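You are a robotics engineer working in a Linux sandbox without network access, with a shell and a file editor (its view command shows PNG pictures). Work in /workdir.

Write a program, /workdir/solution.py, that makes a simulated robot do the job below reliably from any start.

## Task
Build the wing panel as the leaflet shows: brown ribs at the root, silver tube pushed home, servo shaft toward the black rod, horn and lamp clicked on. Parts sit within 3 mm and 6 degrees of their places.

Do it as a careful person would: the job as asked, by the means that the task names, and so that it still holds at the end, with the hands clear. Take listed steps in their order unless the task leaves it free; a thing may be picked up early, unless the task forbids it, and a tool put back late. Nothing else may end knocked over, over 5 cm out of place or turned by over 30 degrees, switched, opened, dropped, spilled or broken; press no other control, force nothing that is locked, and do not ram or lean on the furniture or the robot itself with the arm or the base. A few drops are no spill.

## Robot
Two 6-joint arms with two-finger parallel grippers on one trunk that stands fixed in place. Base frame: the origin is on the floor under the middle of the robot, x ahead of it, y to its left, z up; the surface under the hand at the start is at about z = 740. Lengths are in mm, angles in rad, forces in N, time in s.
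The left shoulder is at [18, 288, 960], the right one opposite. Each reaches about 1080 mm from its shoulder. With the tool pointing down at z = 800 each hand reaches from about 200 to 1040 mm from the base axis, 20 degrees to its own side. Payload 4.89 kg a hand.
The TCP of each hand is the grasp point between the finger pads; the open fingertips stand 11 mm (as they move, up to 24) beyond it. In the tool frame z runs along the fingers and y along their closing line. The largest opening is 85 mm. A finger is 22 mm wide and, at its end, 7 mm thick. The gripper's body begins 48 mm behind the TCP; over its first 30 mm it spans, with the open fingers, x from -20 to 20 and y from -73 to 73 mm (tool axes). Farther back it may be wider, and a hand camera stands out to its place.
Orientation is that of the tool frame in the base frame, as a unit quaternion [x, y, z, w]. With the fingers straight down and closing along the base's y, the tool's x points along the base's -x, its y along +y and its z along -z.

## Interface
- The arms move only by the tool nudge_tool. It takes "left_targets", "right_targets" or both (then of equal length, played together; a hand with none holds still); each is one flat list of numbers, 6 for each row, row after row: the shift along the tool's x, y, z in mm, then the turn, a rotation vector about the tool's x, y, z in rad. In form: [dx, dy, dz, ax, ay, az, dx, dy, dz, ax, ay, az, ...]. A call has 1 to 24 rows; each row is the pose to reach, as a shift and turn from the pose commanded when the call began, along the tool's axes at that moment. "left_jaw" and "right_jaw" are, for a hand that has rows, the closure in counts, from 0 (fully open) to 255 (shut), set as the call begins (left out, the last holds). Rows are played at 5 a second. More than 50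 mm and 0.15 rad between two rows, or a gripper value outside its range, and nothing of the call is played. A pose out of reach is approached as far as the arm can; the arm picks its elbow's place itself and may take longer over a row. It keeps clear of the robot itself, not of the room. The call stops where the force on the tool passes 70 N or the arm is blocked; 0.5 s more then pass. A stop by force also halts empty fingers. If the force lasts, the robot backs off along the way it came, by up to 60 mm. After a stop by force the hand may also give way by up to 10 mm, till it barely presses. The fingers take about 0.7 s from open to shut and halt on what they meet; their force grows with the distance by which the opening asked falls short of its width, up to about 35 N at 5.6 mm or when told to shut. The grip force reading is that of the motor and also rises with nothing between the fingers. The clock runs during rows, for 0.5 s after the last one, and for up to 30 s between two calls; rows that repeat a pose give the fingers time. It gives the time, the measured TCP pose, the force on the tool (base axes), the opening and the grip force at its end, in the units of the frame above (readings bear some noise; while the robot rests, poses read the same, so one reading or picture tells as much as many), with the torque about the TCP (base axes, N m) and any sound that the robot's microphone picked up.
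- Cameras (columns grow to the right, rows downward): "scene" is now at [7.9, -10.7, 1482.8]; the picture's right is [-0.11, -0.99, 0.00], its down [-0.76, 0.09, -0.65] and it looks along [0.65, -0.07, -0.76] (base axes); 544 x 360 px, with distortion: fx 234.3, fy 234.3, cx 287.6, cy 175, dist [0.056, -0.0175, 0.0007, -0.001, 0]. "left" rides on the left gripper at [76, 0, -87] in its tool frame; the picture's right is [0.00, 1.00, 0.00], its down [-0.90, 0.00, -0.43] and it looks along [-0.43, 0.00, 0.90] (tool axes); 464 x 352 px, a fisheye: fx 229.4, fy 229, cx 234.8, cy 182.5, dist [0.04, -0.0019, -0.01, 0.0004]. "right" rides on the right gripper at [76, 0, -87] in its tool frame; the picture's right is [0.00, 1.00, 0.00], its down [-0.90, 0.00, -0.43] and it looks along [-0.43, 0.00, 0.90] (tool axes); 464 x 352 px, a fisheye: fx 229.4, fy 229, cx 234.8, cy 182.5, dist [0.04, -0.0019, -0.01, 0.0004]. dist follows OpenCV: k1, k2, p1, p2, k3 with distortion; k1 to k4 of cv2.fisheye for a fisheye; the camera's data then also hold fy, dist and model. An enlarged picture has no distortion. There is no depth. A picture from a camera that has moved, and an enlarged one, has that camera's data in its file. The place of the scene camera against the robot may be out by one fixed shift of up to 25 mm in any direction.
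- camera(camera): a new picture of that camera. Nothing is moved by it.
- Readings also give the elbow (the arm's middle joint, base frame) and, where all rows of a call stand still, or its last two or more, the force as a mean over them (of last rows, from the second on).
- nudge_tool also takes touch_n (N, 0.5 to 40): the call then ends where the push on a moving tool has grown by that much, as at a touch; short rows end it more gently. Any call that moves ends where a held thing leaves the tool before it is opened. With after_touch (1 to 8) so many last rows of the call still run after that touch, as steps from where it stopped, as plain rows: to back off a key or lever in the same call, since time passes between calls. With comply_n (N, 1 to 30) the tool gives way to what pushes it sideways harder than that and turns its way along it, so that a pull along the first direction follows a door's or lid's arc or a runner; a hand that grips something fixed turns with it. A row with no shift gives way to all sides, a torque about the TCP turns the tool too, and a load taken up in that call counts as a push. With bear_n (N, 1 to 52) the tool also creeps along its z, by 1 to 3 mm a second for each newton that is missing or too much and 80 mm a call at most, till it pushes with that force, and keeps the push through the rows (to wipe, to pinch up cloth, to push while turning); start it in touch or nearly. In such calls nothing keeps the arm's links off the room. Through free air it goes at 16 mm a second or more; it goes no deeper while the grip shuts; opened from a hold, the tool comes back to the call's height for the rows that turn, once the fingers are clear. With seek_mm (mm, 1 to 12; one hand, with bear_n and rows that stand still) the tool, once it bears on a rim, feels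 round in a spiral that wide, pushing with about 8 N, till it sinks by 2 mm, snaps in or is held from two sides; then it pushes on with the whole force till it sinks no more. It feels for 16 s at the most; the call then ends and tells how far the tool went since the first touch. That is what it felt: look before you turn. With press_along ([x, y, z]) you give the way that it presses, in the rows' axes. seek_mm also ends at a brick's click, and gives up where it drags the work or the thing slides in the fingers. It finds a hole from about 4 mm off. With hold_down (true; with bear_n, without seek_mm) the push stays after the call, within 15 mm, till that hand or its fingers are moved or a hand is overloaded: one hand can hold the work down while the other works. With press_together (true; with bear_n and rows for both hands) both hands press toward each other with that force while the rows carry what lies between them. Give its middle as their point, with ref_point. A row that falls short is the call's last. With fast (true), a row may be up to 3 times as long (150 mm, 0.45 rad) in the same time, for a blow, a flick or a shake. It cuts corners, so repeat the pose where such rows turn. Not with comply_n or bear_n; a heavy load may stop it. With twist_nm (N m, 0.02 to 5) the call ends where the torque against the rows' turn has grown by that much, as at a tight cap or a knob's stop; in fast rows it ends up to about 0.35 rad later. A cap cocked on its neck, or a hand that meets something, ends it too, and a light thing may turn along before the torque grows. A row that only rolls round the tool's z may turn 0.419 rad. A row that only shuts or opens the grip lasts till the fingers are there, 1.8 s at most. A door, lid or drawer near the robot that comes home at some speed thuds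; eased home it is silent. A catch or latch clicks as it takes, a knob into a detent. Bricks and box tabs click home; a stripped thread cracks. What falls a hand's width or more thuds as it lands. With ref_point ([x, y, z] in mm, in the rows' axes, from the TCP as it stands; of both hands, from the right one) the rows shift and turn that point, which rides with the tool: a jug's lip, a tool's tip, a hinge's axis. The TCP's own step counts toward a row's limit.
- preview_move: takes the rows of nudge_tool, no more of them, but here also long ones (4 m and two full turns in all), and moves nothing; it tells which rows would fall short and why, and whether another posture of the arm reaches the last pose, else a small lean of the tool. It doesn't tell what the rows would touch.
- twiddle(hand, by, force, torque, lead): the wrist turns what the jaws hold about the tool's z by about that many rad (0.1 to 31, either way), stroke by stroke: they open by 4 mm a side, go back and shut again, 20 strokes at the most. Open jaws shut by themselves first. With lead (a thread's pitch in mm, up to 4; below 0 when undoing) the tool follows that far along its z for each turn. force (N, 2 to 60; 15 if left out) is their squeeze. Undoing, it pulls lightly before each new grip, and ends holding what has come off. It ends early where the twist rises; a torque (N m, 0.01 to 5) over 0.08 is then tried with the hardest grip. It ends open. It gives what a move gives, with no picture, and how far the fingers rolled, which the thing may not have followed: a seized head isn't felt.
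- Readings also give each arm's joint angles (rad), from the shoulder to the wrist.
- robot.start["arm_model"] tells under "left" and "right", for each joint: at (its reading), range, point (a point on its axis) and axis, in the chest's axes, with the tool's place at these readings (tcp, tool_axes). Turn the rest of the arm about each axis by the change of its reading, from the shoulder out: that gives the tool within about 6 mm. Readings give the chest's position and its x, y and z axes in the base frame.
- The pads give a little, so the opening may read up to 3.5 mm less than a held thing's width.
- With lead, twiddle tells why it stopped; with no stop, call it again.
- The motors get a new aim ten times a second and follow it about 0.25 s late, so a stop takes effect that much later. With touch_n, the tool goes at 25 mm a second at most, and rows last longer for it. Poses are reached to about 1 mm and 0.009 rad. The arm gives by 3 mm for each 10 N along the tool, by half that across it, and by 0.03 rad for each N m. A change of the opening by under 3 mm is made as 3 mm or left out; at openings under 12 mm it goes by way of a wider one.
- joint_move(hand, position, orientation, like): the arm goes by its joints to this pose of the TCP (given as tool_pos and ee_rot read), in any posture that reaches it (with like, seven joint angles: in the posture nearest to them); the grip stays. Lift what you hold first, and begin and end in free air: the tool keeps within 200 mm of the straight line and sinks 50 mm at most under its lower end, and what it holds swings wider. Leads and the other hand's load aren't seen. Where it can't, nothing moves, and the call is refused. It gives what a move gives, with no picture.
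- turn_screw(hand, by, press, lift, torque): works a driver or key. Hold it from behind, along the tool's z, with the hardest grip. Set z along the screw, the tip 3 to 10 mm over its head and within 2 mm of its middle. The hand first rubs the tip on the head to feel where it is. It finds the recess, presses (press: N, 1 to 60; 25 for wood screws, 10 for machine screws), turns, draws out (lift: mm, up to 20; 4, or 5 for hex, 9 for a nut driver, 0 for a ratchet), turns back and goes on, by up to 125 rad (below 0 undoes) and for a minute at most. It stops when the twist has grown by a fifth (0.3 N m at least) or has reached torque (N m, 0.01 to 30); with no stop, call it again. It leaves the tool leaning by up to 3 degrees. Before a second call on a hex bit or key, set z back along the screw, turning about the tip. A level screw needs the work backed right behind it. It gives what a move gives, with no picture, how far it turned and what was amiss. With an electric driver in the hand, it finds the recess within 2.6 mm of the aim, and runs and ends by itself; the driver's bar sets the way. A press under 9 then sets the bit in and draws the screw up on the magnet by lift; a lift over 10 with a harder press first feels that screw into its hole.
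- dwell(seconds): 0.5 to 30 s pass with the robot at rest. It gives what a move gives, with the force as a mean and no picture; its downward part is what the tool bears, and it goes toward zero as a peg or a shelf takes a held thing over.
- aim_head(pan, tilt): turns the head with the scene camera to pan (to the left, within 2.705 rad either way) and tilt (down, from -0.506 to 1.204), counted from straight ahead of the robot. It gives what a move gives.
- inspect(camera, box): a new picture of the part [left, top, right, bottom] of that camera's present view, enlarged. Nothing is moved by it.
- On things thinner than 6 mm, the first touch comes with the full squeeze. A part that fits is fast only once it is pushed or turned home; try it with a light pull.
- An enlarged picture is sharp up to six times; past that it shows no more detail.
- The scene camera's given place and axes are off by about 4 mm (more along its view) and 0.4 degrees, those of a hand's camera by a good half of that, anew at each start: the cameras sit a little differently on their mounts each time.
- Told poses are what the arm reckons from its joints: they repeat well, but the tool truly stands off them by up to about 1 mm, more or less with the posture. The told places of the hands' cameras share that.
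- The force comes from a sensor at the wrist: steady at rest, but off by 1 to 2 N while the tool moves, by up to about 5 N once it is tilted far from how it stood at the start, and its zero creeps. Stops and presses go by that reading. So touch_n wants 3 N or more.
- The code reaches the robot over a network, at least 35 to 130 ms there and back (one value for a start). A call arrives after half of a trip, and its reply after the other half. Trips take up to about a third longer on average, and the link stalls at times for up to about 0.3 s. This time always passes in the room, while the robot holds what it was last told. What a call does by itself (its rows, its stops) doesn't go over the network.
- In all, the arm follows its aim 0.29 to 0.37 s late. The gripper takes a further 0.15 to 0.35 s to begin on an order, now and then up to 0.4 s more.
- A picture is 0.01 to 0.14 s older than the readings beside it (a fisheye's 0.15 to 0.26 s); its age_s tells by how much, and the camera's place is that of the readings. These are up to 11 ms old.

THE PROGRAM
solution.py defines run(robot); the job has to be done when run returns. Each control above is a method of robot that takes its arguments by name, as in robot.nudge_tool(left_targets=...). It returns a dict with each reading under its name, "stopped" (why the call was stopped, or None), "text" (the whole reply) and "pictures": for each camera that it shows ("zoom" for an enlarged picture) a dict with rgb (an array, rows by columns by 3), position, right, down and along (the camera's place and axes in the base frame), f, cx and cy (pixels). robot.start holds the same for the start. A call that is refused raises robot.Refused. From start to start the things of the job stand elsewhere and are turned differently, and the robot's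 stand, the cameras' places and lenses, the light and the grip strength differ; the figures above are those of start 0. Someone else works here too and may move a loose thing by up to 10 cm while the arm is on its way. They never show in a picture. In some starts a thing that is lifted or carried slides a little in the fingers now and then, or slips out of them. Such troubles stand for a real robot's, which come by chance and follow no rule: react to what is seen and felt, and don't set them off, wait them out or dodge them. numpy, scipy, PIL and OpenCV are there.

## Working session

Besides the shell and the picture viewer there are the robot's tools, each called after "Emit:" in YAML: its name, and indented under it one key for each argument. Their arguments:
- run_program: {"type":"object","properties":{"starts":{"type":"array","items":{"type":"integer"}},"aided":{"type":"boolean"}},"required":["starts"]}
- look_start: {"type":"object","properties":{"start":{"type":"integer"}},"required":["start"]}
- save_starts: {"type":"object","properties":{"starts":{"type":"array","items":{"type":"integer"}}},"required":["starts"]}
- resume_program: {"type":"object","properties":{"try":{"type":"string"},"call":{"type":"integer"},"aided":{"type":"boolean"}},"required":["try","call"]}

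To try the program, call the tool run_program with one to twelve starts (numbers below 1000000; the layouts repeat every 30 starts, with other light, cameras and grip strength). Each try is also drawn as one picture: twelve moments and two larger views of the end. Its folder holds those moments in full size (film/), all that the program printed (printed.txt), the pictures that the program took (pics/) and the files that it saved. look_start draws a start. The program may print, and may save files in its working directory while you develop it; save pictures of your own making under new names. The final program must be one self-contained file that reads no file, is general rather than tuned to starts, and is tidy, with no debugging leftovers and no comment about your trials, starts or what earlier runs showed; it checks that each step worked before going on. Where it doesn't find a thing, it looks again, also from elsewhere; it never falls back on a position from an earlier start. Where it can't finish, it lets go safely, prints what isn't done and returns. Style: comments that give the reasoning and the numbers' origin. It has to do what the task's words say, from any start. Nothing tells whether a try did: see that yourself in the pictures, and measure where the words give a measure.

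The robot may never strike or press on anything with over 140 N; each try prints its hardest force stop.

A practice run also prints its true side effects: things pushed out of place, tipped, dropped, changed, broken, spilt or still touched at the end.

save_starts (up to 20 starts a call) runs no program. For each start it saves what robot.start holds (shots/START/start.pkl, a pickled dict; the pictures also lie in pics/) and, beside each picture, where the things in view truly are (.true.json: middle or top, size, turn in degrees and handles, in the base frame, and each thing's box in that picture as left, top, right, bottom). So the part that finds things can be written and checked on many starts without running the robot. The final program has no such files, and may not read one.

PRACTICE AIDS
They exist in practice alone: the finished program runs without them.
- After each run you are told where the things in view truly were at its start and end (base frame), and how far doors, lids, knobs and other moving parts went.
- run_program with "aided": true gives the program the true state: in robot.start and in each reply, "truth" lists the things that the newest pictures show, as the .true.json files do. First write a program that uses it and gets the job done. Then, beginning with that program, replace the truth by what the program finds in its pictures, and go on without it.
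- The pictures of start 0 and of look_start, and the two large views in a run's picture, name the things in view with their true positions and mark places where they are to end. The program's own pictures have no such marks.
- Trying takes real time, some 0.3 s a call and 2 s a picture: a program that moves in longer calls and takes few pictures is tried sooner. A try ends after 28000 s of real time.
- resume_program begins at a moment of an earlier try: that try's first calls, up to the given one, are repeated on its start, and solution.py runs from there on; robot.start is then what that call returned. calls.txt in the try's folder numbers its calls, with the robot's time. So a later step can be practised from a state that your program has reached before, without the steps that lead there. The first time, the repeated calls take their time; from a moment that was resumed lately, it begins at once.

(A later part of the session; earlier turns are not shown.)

```bash
cd /workdir; cat dev/src/50_job.py
```

```text
# ------------------------------------------------------------------------------------------------- bench

WORK_AREA = ((-290, 320), (-800, 480))      # where the kit may lie, round the jig


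def around(shape, pose, margin):
    """The corners of a box round the posed shape, to aim a camera at."""
    return carry(pose, box(*zip(shape.low - margin, shape.high + margin)))


@dataclass(eq=False)
class Thing:
    shape: Shape
    pose: np.ndarray = None     # None while nobody knows where it is
    kind: Kind = None           # None for what is not a part of the wing
    placed: bool = False
    trace: np.ndarray = None    # where it was last, before it went missing
    berth: np.ndarray = None    # where it was last picked up; it may fall back just there
    snags: int = 0              # how often there was no way to take it
    unsure: bool = False        # whether it may have rolled or fallen over since its pose was seen

    def near(self, other, distance):
        return self.shape.gap(other.shape, inv(self.pose) @ other.pose, distance) < distance

    def lose(self, trace):
        self.pose, self.trace, self.unsure = None, trace, False


class Bench:
    """The robot's knowledge of what lies where on the table."""

    def __init__(self, robot):
        self.link = Link(robot)
        self.head = Head(self.link)
        self.arms = self.left, self.right = Arm(self.link, 'left'), Arm(self.link, 'right')
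        self.jig = Thing(JIG, np.eye(4))
        self.things = [self.jig]
        self.overview = None    # the latest panorama
        self.failed_grips = []  # places of the TCP at which taking a part went wrong

    def partner(self, arm):
        return self.left if arm is self.right else self.right

    def others(self, *but):
        return [thing for thing in self.things if thing.pose is not None and thing not in but]

    def loose(self, *but):
        return [thing for thing in self.others(*but) if thing.kind and not thing.placed]

    def blockers(self, *but):
        return [(thing.shape, thing.pose, 0.3) for thing in self.others(*but)]

    def matcher(self, part, pictures):
        return Matcher(pictures, part.shape, part.kind.colour, self.blockers(part))

    def room(self, shape, pose, *but, enough=12.0):
        """The least room between a posed shape and the table or anything on it."""
        room = min(enough, shape.bottom(pose))
        for thing in self.others(*but):
            room = thing.shape.gap(shape, inv(thing.pose) @ pose, room)
        return room

    def find_jig(self):
        """Finds the jig with the head and makes it the frame of all places."""
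        for arm in self.arms:
            self.park(arm)
        for y in (0, 350, -350):
            self.head.aim((700, y, 0))
            region = ((400, 1000), (y - 450, y + 450))
            wide = self.head.look(box(*region, (0,)))
            for guess in sightings(wide, COMBS, 'blue', region, most=2, swing=0.5):
                pose = self.fit_jig(self.head.look(around(JIG, guess, 30)), guess, 30)
                if pose is not None:
                    for camera in (self.head, *self.arms):
                        camera.jig = camera.jig @ pose
                    self.head.aim((-20, -160, 0))
                    return
        raise Trouble('the jig was not found')

    @staticmethod
    def fit_jig(picture, guess, doubt):
        """The jig's pose in a picture that shows most of it, if it is within the doubt of the guess."""
        x, y, _ = carry(guess, COMBS.middle)
        region = ((x - doubt, x + doubt), (y - doubt, y + doubt))
        combs, whole = Matcher([picture], COMBS, 'blue'), Matcher([picture], JIG, 'blue')
        for pose in sightings(picture, COMBS, 'blue', region, frame(yaw=yaw_of(guess)), 1, 0.08):
            pose = combs.search(pose, (15, 15, 25, 0, 0, 0.03))
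            pose = whole.refine(pose, (FREE, FREE, FREE, 0.002, 0.002, FREE), reaches=(4, 2, 1, 1))
            if combs.support(pose) > SEEN:
                return pose
        return None

    def calibrate(self, arm):
        """Finds how the camera sits on the gripper and where this arm reckons the jig to be.

        Turning and leaning the hand between the views tells the two apart."""
        y = -170 + 100 * arm.side
        self.park(self.partner(arm))
        arm.move(frame(70, y, 250) @ DOWN, 20)
        pose = self.fit_jig(arm.look(around(JIG, np.eye(4), 40)), np.eye(4), 45)
        if pose is None:
            raise Trouble(f'the {arm.name} hand does not see the jig')
        arm.jig = arm.jig @ pose
        views = []
        for yaw, lean in ((-1.3, 0.1), (0, -0.35), (0, 0.3), (1.3, 0.1)):
            arm.move(arm.pulled_in(frame(20, y, 125, yaw) @ DOWN @ turn(y=lean) @ frame(x=-45)))
            picture = arm.look(box((-45, 125), (y - 85, y + 85), (BED,)))
            combs, whole = Matcher([picture], COMBS, 'blue'), Matcher([picture], JIG, 'blue')
            pose = combs.search(np.eye(4), (9, 9, 6, 0, 0, 0.012))
            pose = whole.refine(pose, (5, 5, 5, 0.01, 0.01, 0.01), reaches=(2, 1, 0.5, 0.5))
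            if combs.support(pose) > SEEN:
                views.append((picture, Edges(picture, JIG, pose, most=60).points, pose))
        if len(views) < 3:
            raise Trouble(f'the {arm.name} hand does not see the jig')

        def misfit(v):
            errors = [v / (20, 20, 20, 0.002, 0.002, 0.02, 3, 3, 3, 0.005, 0.005, 0.005)]
            for picture, points, pose in views:
                expected = picture.pose @ inv(twist(v[6:])) @ inv(picture.pose) @ twist(v[:6])
                error = (picture.pixels(points, expected) - picture.pixels(points, pose))
                errors.append((error / picture.scale(points)[:, None]).ravel() / 0.3)
            return np.concatenate(errors)

        solution = least_squares(misfit, np.zeros(12), x_scale=[1, 1, 1, 0.003, 0.003, 0.003] * 2).x
        arm.jig, arm.mount = arm.jig @ twist(solution[:6]), twist(solution[6:])

    def panorama(self):
        """The whole work area as the head sees it with both arms out of the way."""
        for arm in self.arms:
            self.park(arm)
        self.overview = self.head.panorama(box(*WORK_AREA, (0,)))
        self.anchor(self.head, [self.overview])
        self.overview.keep_to_table()
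        return self.overview

    def anchor(self, camera, pictures):
        """Takes the error of the camera's told pose out, by what the first picture shows of the jig."""
        middle = pictures[0].ground(np.array(pictures[0].rgb.shape[1::-1]) / 2, BED)[0].clip(JIG.low, JIG.high)
        matcher = Matcher(pictures[:1], JIG, 'blue', self.blockers(self.jig), frame(*middle))
        seen, pose = matcher.confirm(np.eye(4), (1, 1, 1, 1e-5, 1e-5, 0.004), (5, 5, 3, 0, 0, 0))
        if seen < 0.15:
            return
        camera.jig = camera.jig @ pose
        for picture in pictures:
            picture.pose = inv(pose) @ picture.pose
            picture.blockers = [(shape, inv(pose) @ where, margin) for shape, where, margin in picture.blockers]
        if camera in self.arms and camera.held:
            camera.held.pose = camera.load

    def survey(self):
        """Finds the leaflet, the rack and every part, each in what the ones before leave unexplained."""
        picture = self.panorama()

        def add(shape, pose, kind=None):
            self.things.append(Thing(shape, pose, kind))
            if pose is not None:
                picture.cover(shape, pose)
            return self.things[-1]

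        def best(shape, colour, height):
            fits = [Matcher([picture], shape, colour, self.blockers()).recognise(guess, 0.03)
                    for guess in sightings(picture, shape, colour, WORK_AREA, frame(z=height), 3)]
            fits = [(seen, pose) for seen, pose in fits if seen > 0.2 and self.room(shape, raised(pose, 1)) > -1]
            return max(fits, key=lambda fit: fit[0], default=(0, None))[1]

        picture.cover(JIG, np.eye(4))
        for foot in sightings(picture, LEAFLET_FOOT, 'paper', ((140, 420), (-500, 200)), most=1, swing=0.6):
            add(LEAFLET, Matcher([picture], LEAFLET, 'paper').search(foot, (25, 25, 0, 0, 0, 0.05)))
        rack = best(FULL_RACK, 'wood', 0)
        if rack is None:
            raise Trouble('the rack of ribs was not found')
        add(RACK, rack)
        paleness = [Matcher([picture], RIB, 'balsa').support(rack @ slot) for slot in RACK_SLOTS]
        for slot, rank in zip(RACK_SLOTS, np.argsort(np.argsort(paleness))):
            add(RIB, rack @ slot, BROWN_RIB if rank < 3 else BALSA_RIB)
        for kinds, tray in (((SPRUCE_SPAR,) * 3, SPAR_TRAY), ((EDGE_STRIP, CARBON_ROD, SILVER_TUBE), LONG_TRAY)):
            parts = [add(kind.shape, best(kind.shape, kind.colour, kind.shelf), kind) for kind in kinds]
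            if all(part.pose is not None for part in parts):
                # The tray lies under the middle of its parts; the trailing edge shows which way round.
                x, y, _ = np.mean([part.pose[:3, 3] for part in parts], axis=0)
                add(tray, frame(x, y, 0, yaw_of(parts[0].pose)))
        for kind in (WING_TIP, SERVO_MOUNT, RED_LAMP, SERVO_HORN, AILERON_SERVO):
            add(kind.shape, best(kind.shape, kind.colour, 0), kind)

    def centre_tray(self, part):
        """A part lies midway on its tray, so it tells where the tray's bars are, better than the survey did."""
        for tray in self.others():
            x, y, z = (inv(tray.pose) @ part.pose)[:3, 3]
            if tray.shape is LONG_TRAY and abs(x) < 15 and abs(y) < 50 and abs(z - TRAY_HEIGHT) < 2:
                tray.pose = tray.pose @ frame(x)

    def follow_holders(self):
        """Finds the rack and the trays anew if a mishap has shifted them; what lies on them has gone along."""
        for holder in self.others():
            if holder.shape in HOLDERS:
                load = [thing for thing in self.loose() if holder.near(thing, 2)]
                matcher = Matcher([self.overview], holder.shape, 'brown', self.blockers(holder, *load))
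                seen, pose = matcher.slide(holder.pose, 45)
                if seen > matcher.support(holder.pose) + 0.08:
                    shift = pose @ inv(holder.pose)
                    log('   holder moved', untwist(inv(holder.pose) @ pose) * DEG, round(seen, 2))  #DEV
                    for thing in (holder, *load):
                        thing.pose = shift @ thing.pose

    def spots(self, part):
        """Where to look for a missing part, in two rounds. First come the patches of its colour in the overview that
        nothing explains, the nearer to its trace and to its size the sooner, and the trace; then the whole table."""
        trace = np.zeros(3) if part.trace is None else carry(part.trace, part.shape.middle) * (1, 1, 0)
        patches = cv2.morphologyEx((self.overview.evidence > 0.4).astype(np.uint8), cv2.MORPH_OPEN, np.ones((3, 3)))
        count, groups = cv2.connectedComponents(cv2.dilate(patches, np.ones((15, 15))))
        outline = norm(part.shape.skin[1], axis=1).sum() / 4
        found = []
        for group in range(1, count):
            pixels = np.argwhere((groups == group) & (patches > 0))[:, ::-1]
            spot = self.overview.ground(pixels.mean(0), 15)[0]
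            share = len(pixels) / self.overview.scale(spot) ** 2 / outline
            if share > 0.08:
                found.append((abs(math.log(share)) + norm(spot - trace) / 150, spot))
        log('   spots', [(round(c, 1), s[:2].round()) for c, s in sorted(found, key=lambda patch: patch[0])[:6]])  #DEV
        sweep = product(*(np.linspace(low + 90, high - 90, round((high - low) / 200)) for low, high in WORK_AREA), (0,))
        return ([*(spot for _, spot in sorted(found, key=lambda patch: patch[0])[:3]), trace],
                sorted(map(np.array, sweep), key=lambda spot: norm(spot - trace)))

    def view(self, arm, tool, opening, points):
        """A picture of the points from that pose of the hand, or from the nearest that is in reach and clear."""
        tool = arm.pulled_in(tool)
        while self.room(gripper(round(opening)), tool) < 8:
            tool = arm.pulled_in(raised(tool, 15))
        self.travel(arm, tool, opening)
        return arm.look(points)

    def examine(self, part, spot):
        """(support, pose) of a missing part near the spot, from the head's overview and two views of a hand."""
        colour, size = part.kind.colour, min(part.shape.radius, 110)
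        arm = self.left if spot[1] > -300 else self.right
        pictures = [self.overview]
        for y in (-65, 65):
            # From here the spot lies midway between the fingers and the edge of the picture.
            pictures.append(self.view(arm, frame(spot[0] + 35, spot[1] + y, 95 + 0.8 * size) @ DOWN, 85,
                                      spot * (1, 1, 0) + box(*[(-size - 45, size + 45)] * 2, (0, 40))))
            if y < 0:
                self.anchor(arm, pictures[-1:])
            pictures[-1].keep_to_table()
        # What a falling part hits is jolted; where its model then stands off it, it would be taken for the part.
        for other in self.loose():
            if norm(carry(other.pose, other.shape.middle) - spot) < size + 30:
                matcher = self.matcher(other, pictures[1:])
                seen, pose = matcher.slide(other.pose, 8)
                pose = matcher.rock(pose) if other.shape is RIB else pose
                log('   refit', other.kind.name, untwist(inv(other.pose) @ pose) * DEG, round(matcher.support(other.pose), 2), round(matcher.support(pose), 2)) if other.shape.apart(pose, other.pose) > 2.5 else 0  #DEV
                if matcher.support(pose) > max(SEEN, matcher.support(other.pose) + 0.05):
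                    other.pose = pose
        for picture in pictures:
            picture.weigh(colour, self.blockers(part))
        hints = [part.berth] if part.berth is not None and norm(part.berth[:3, 3] - spot) < size + 30 else []
        seen, pose = self.matcher(part, pictures).discover(spot, part.kind.plain, hints)
        log('   discover', spot.round(), round(seen, 2), None if pose is None else (carry(pose, part.shape.middle), pose[:3, 0], pose[:3, 2]), 'call', self.link.robot.n)  #DEV
        show('discover', pictures, [(part.shape, np.eye(4) if pose is None else pose, self.blockers(part))], colour, spot, self.left.jig, part.kind, hints)  #DEV
        if part.shape is STRIP and seen > SEEN:
            pose = self.way_round(arm, part, pose)
        return seen, pose

    def way_round(self, arm, part, pose):
        """The trailing edge's pose with its thick side right, which shows only in a slanting view across it."""
        middle = carry(pose, STRIP.middle)
        tools = [frame(*middle + 70 * UP, yaw_of(pose) + side * math.pi / 2) @ DOWN @ frame(x=55) for side in (1, -1)]
        pictures = [self.view(arm, tool, 85, middle + box(*[(-50, 50)] * 2, (0,))) for tool in tools
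                    if arm.reaches(arm.pulled_in(tool))]
        matcher = self.matcher(part, pictures).about(frame(*STRIP.middle))
        pose = max((matcher.rock(pose @ WEDGE @ end @ inv(WEDGE)) for end in END_FOR_END), key=matcher.sharpness)
        log('   way round', round(matcher.sharpness(pose), 2), pose[:3, 0], pose[:3, 2], len(pictures))  #DEV
        show('round', pictures, [(STRIP, pose, self.blockers(part))])  #DEV
        lying = STRIP.settle(pose)
        return part.kind.plain(lying if STRIP.apart(pose, lying) < 2.5 else pose)

    def guesses(self, part):
        """Poses at which a missing part may be: a clear one at once, doubtful ones at the end of each round.

        Where the fingers have failed before, it may have been something else that was seen."""
        self.panorama()
        self.follow_holders()
        self.overview.weigh(part.kind.colour, self.blockers(part))
        for spots in self.spots(part):
            doubtful = []
            for spot in spots:
                seen, pose = self.examine(part, spot)
                seen -= seen and 0.07 * self.failures(carry(pose, part.shape.middle), 25)
                if seen > 0.42:
                    yield pose
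                elif seen > 0.25:
                    doubtful.append((seen, pose))
            yield from (pose for _, pose in sorted(doubtful, key=lambda fit: -fit[0]))

    def failures(self, point, radius):
        return sum(norm(point - failed) < radius for failed in self.failed_grips)

    def park(self, arm):
        goal = inv(arm.jig) @ arm.parking
        if norm((arm.tool - goal)[:3, 3]) > 30:
            arm.move(arm.pulled_in(raised(arm.tool, max(0, 130 - arm.tool[2, 3]))))
            arm.move(goal)

    def travel(self, arm, goal, opening=None, room=10.0):
        """Takes the hand, and what it holds, up, across and down to the goal, as low as keeps that room."""
        if not self.partner(arm).held:
            self.park(self.partner(arm))
        loads = [(gripper(round(max(arm.width, opening or 0))), np.eye(4))]
        loads += [(arm.held.shape, inv(arm.grip.tool))] if arm.held else []
        start = arm.tool

        def clear(legs):
            poses = [pose for a, b in zip(legs, legs[1:]) for pose in [a] + arm.path(a, b, 20)]
            return all(arm.posture(pose).spare > 0 and self.room(shape, pose @ offset, arm.held, enough=room) >= room
                       for pose in poses for shape, offset in loads)

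        for height, detour in product(range(80, 280, 15), (False, True)):
            ends = [arm.pulled_in(raised(pose, max(0, height - pose[2, 3]))) for pose in (start, goal)]
            # The detour keeps to the front of the table, where a long part can turn clear of the leaflet.
            legs = [ends[0], *(frame(min(0, -50 - pose[0, 3])) @ pose for pose in ends if detour), ends[1]]
            if clear(legs):
                break
        else:
            raise Trouble(f'there is no clear way for the {arm.name} arm')
        if norm(legs[0] - start) > 2:
            arm.move(legs[0])
        arm.resync()
        for before, pose in zip(legs, (*legs[1:], goal)):
            if norm(pose - before) > 0.01 or opening:
                arm.move(pose, opening)
```

```bash
cd /workdir; cat dev/lg.sh; dev/lg.sh 033_start5 "rib 2" "zzz" | cut -c1-210 | head -90
```

```text
#!/bin/bash
# lg.sh folder from-seat [to-seat] : the short log of a part of a run
awk -v a="== $2" -v b="== $3" 'index($0,a)==1{p=1} p&&b!="== "&&index($0,b)==1{exit} p' runs/$1/log.txt | grep -v "^     near\|^     fits\|ways\|lengthwise\|spots" | sed 's/array//g; s/  */ /g; s/stopped in row \([0-9]*\).*/stop/; s/ jig \[.*\] call/ call/; s/\[ /[/g; s/ \]/]/g' | cut -c1-135
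== rib 2 call 93 t 154.2
 sight [1.51 0.22 0.18 0.01 -0.03 -0.15] 0.63
 grasp right [0. 0. 19.] dir [0. 0. -1.] w 4.0 lean 0.0 roll 0.47 cost 0.1 call 100
 closed 4.0 miss [-0.34 -0.12 0.47 0.2 0.11 -0.35] force [-0.6, -1.0, 0.6]
 INJECT
 DROP at [66.81 -501.97 47.09 -0.31 -0.01 20.92] width 0.0 call 109
rib 2: the brown rib slipped out of the fingers
 discover [55. -582. 15.] 0.53 (([76.15, -572.3 , 14.41]), ([0.91, 0.41, -0.]), ([0.37, -0.81, 0.46])) call 126
 sight [0.05 -0.09 0.37 0.03 -0.01 0.02] 0.51
 sight [0.92 0.11 0.16 0. -0.02 0.01] 0.63
 grasp right [0. 0. 19.] dir [0. 0. -1.] w 4.0 lean 0.0 roll 0.55 cost 0.1 call 138
 closed 4.0 miss [-0.1 0.28 -0.03 0.03 0.01 0.03] force [-0.2, 0.2, 0.7]
 INJECT
 DROP at [97.94 -637.91 46.32 -0.09 -0.15 24.44] width 0.0 call 145
rib 2: the brown rib slipped out of the fingers
 discover [72. -624. 15.] 0.51 (([96.9 , -637.94, 19.73]), ([0.91, 0.42, 0.]), ([0. , -0.01, 1.])) call 162
 sight [0.63 -0.27 0.17 -0.12 -0.01 -0.02] 0.63
 grasp right [0. 0. 19.] dir [0. 0. -1.] w 4.0 lean 0.01 roll 0.55 cost 0.1 call 169
 closed 4.0 miss [-0.17 -0.03 0.44 -0.04 -0.12 -0.04] force [0.0, -0.5, 0.1]
 held [0.11 -0.27 0.18 0.08 0.15 -0.15] 0.6 call 179
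 feel [0. 0.] [0.47 -0.1 0.53 -0.13 -0.23 -0.32] [-0.3, 0.0, 0.8] stop
 placed [0.19 0.14 0.14 0.05 0.09 -0.23] 0.57
== rib 3 call 186 t 303.8
 refit balsa rib [-1.82 -2.4 0.4 0.1 -0.07 0.08] 0.27 0.63
 refit balsa rib [-1.79 -2.59 0.77 -0.01 0.04 0.11] 0.25 0.6
 refit balsa rib [-1.84 -2.46 0.5 0.05 0. 0.12] 0.3 0.64
 refit balsa rib [-1.76 -2.53 0.69 -0.06 0.06 0.06] 0.27 0.66
 discover [52. -571. 15.] 0.46 (([75.68, -575.18, 14.99]), ([0.91, 0.41, -0.]), ([0.37, -0.81, 0.46])) call 202
 sight [0.04 -0.09 0.24 0.03 -0.06 -0.02] 0.51
 make room None
rib 3: the fingers cannot get at the brown rib
 discover [65. -577. 15.] 0.46 (([75.87, -575.31, 14.49]), ([0.91, 0.42, -0.]), ([0.37, -0.81, 0.46])) call 223
 discover [-128. -194. 15.] 0.25 (([-164.73, -137.75, 25.64]), ([0. , -1. , -0.03]), ([0.77, -0.02, 0.64])) call 233
 discover [-185. -135. 15.] 0.34 (([-121.98, -163.72, 13.34]), ([-0.01, -1. , -0.]), ([0.28, 0. , -0.96])) call 241
 discover [76. -575. 0.] 0.45 (([76.07, -575.38, 14.77]), ([0.91, 0.41, -0.]), ([0.37, -0.81, 0.46])) call 251
 sight [0.24 -0.07 0.56 0.03 -0.08 -0.] 0.51
 make room None
rib 3: the fingers cannot get at the brown rib
 discover [57. -584. 15.] 0.46 (([75.9 , -575.42, 15.09]), ([0.91, 0.42, -0.]), ([0.37, -0.81, 0.46])) call 272
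 discover [131. -536. 15.] 0.44 (([76.32, -575.23, 14.98]), ([0.91, 0.42, -0.]), ([0.37, -0.81, 0.46])) call 280
 discover [-162. -153. 15.] 0.28 (([-131.66, -160.37, 18.25]), ([0.02, 1. , -0.04]), ([-0.93, 0.03, 0.35])) call 290
 discover [76. -576. 0.] 0.46 (([76.17, -575.46, 14.69]), ([0.91, 0.42, -0.]), ([0.37, -0.81, 0.46])) call 300
 sight [0.65 -0.18 0.54 0.03 -0.02 0.02] 0.51
 make room None
rib 3: the fingers cannot get at the brown rib
 discover [56. -593. 15.] 0.45 (([76.05, -575.68, 15.15]), ([0.91, 0.41, 0.]), ([0.37, -0.81, 0.46])) call 321
 discover [131. -536. 15.] 0.44 (([76.25, -575.33, 14.8]), ([0.91, 0.42, -0.]), ([0.37, -0.81, 0.46])) call 329
 discover [76. -528. 15.] 0.45 (([76.24, -574.49, 14.81]), ([0.91, 0.41, -0.02]), ([0.39, -0.84, 0.38])) call 337
 discover [77. -576. 0.] 0.46 (([76.34, -575.12, 14.61]), ([0.91, 0.42, -0.]), ([0.37, -0.81, 0.46])) call 345
 discover [15. -490. 0.] 0.55 (([76.49, -573.53, 13.67]), ([0.91, 0.41, -0.01]), ([0.38, -0.84, 0.39])) call 353
 discover [15. -710. 0.] 0.54 (([77.1 , -572.86, 13.69]), ([0.91, 0.42, -0.]), ([0.37, -0.8 , 0.47])) call 361
 discover [230. -490. 0.] 0.36 (([75.77, -572.75, 14.48]), ([0.81, 0.57, -0.15]), ([-0.53, 0.59, -0.6])) call 369
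 discover [230. -710. 0.] 0.36 (([102.21, -570.01, 2.]), ([0.09, -1. , -0.]), ([1. , 0.09, 0.])) call 377
 refit wing tip [-3.89 -0.44 -0.1 -0.01 0.01 0.2] 0.34 0.42
 refit lamp [0.81 4.35 -0.03 0. 0.01 51.77] 0.24 0.55
 discover [-200. -490. 0.] 0.0 (([-74.51, -507.05, 12.57]), ([-0.86, -0.5 , -0.07]), ([0.06, 0.04, -1.])) call 385
 discover [-200. -710. 0.] 0.0 (([-90.43, -876.29, 2.01]), ([0.98, 0.2 , 0.]), ([0.2 , -0.98, -0.])) call 393
 discover [15. -270. 0.] 0.31 (([-136.94, -166.53, 15.52]), ([-0. , -1. , -0.02]), ([-0.79, 0.01, -0.61])) call 403
 discover [230. -270. 0.] 0.0 (([282.79, -196.73, 29.06]), ([-0. , 0.97, -0.25]), ([-0.97, 0.05, 0.22])) call 412
 discover [-200. -270. 0.] 0.35 (([-134.33, -169.36, 13.36]), ([-0.04, -1. , 0.07]), ([-0.93, 0.01, -0.37])) call 420
 discover [15. -50. 0.] 0.24 (([-134.59, -136.96, 15.8]), ([-0.01, 1. , -0.04]), ([-0.34, -0.04, -0.94])) call 428
 discover [230. -50. 0.] 0.0 (([124.23, 83.66, 49.06]), ([-0.85, -0.12, 0.51]), ([-0.42, 0.75, -0.52])) call 436
 discover [-200. -50. 0.] 0.39 (([-131.79, -132.95, 9.18]), ([0.01, -1. , -0.04]), ([-0.92, 0.01, -0.39])) call 444
 discover [15. 170. 0.] 0.27 (([91.93, 200.07, 19.]), ([1. , 0.06, 0.]), ([0.06, -1. , 0.04])) call 452
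 discover [230. 170. 0.] 0.0 (([80.28, 217.1 , 10.11]), ([0.96, 0.19, -0.21]), ([-0.27, 0.47, -0.84])) call 460
 discover [-200. 170. 0.] 0 None call 468
 discover [15. 390. 0.] 0.0 (([109.8 , 239.1 , 59.75]), ([0.48, -0.49, -0.73]), ([-0. , 0.83, -0.56])) call 476
 discover [230. 390. 0.] 0 None call 484
 discover [-200. 390. 0.] 0 None call 492
 sight [7.03 0.44 0.35 -0. 0.1 -0.04] 0.29
 sight [3.31 -0. -6.23 -0. -5.57 -0.] 0.28
 sight [-8.9 0.84 0.44 -0.02 -0.23 0.09] 0.32
 make room ('spar', ([-147.36, -145.6 , 14.11]))
 sight [-0.26 -0.65 -0.03 -0. -0.07 -0.06] 0.65
 grasp left [51.5 0. 3.] dir [0. 0. -1.] w 10.0 lean 0.0 roll -1.34 cost 1.8 call 519
 closed 10.0 miss [0.24 -0.49 -0.24 0.06 -0.26 -0.2] force [0.4, 0.1, -0.1]
 lay down [190. -170. 0.81 0. 0. 90.01] call 523
 INJECT
 DROP at [-148.64 -145.11 69.77 -0.06 0.08 89.78] width 0.0 call 526
rib 3: the spar slipped out of the fingers
 discover [-157. -149. 15.] 0.32 (([-130.77, -165.65, 21.99]), ([0.02, 1. , 0.02]), ([0.97, -0.01, -0.24])) call 543
 refit black rod [-3.02 -0.79 -0.01 -0. 0.15 0.03] 0.44 0.6
 discover [92. 177. 15.] 0.3 (([91.4 , 200.02, 16.38]), ([1. , 0.06, 0.]), ([0.06, -0.88, -0.48])) call 551
 discover [60. -575. 15.] 0.48 (([76.42, -575. , 13.72]), ([0.91, 0.42, -0.01]), ([0.37, -0.81, 0.46])) call 561
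 discover [-135. -160. 0.] 0.34 (([-166.07, -157.16, 9.74]), ([0., 1., 0.]), ([-0.99, 0. , -0.11])) call 571
 sight [-11.28 0.06 -0.69 0. -0.02 -0.] 0.27
 sight [1.85 0.13 0.81 0.04 1.18 -0.28] 0.27
 sight [3.81 0.04 0.04 0.01 -0.02 0.02] 0.27
FAILED rib 3 
given up
```

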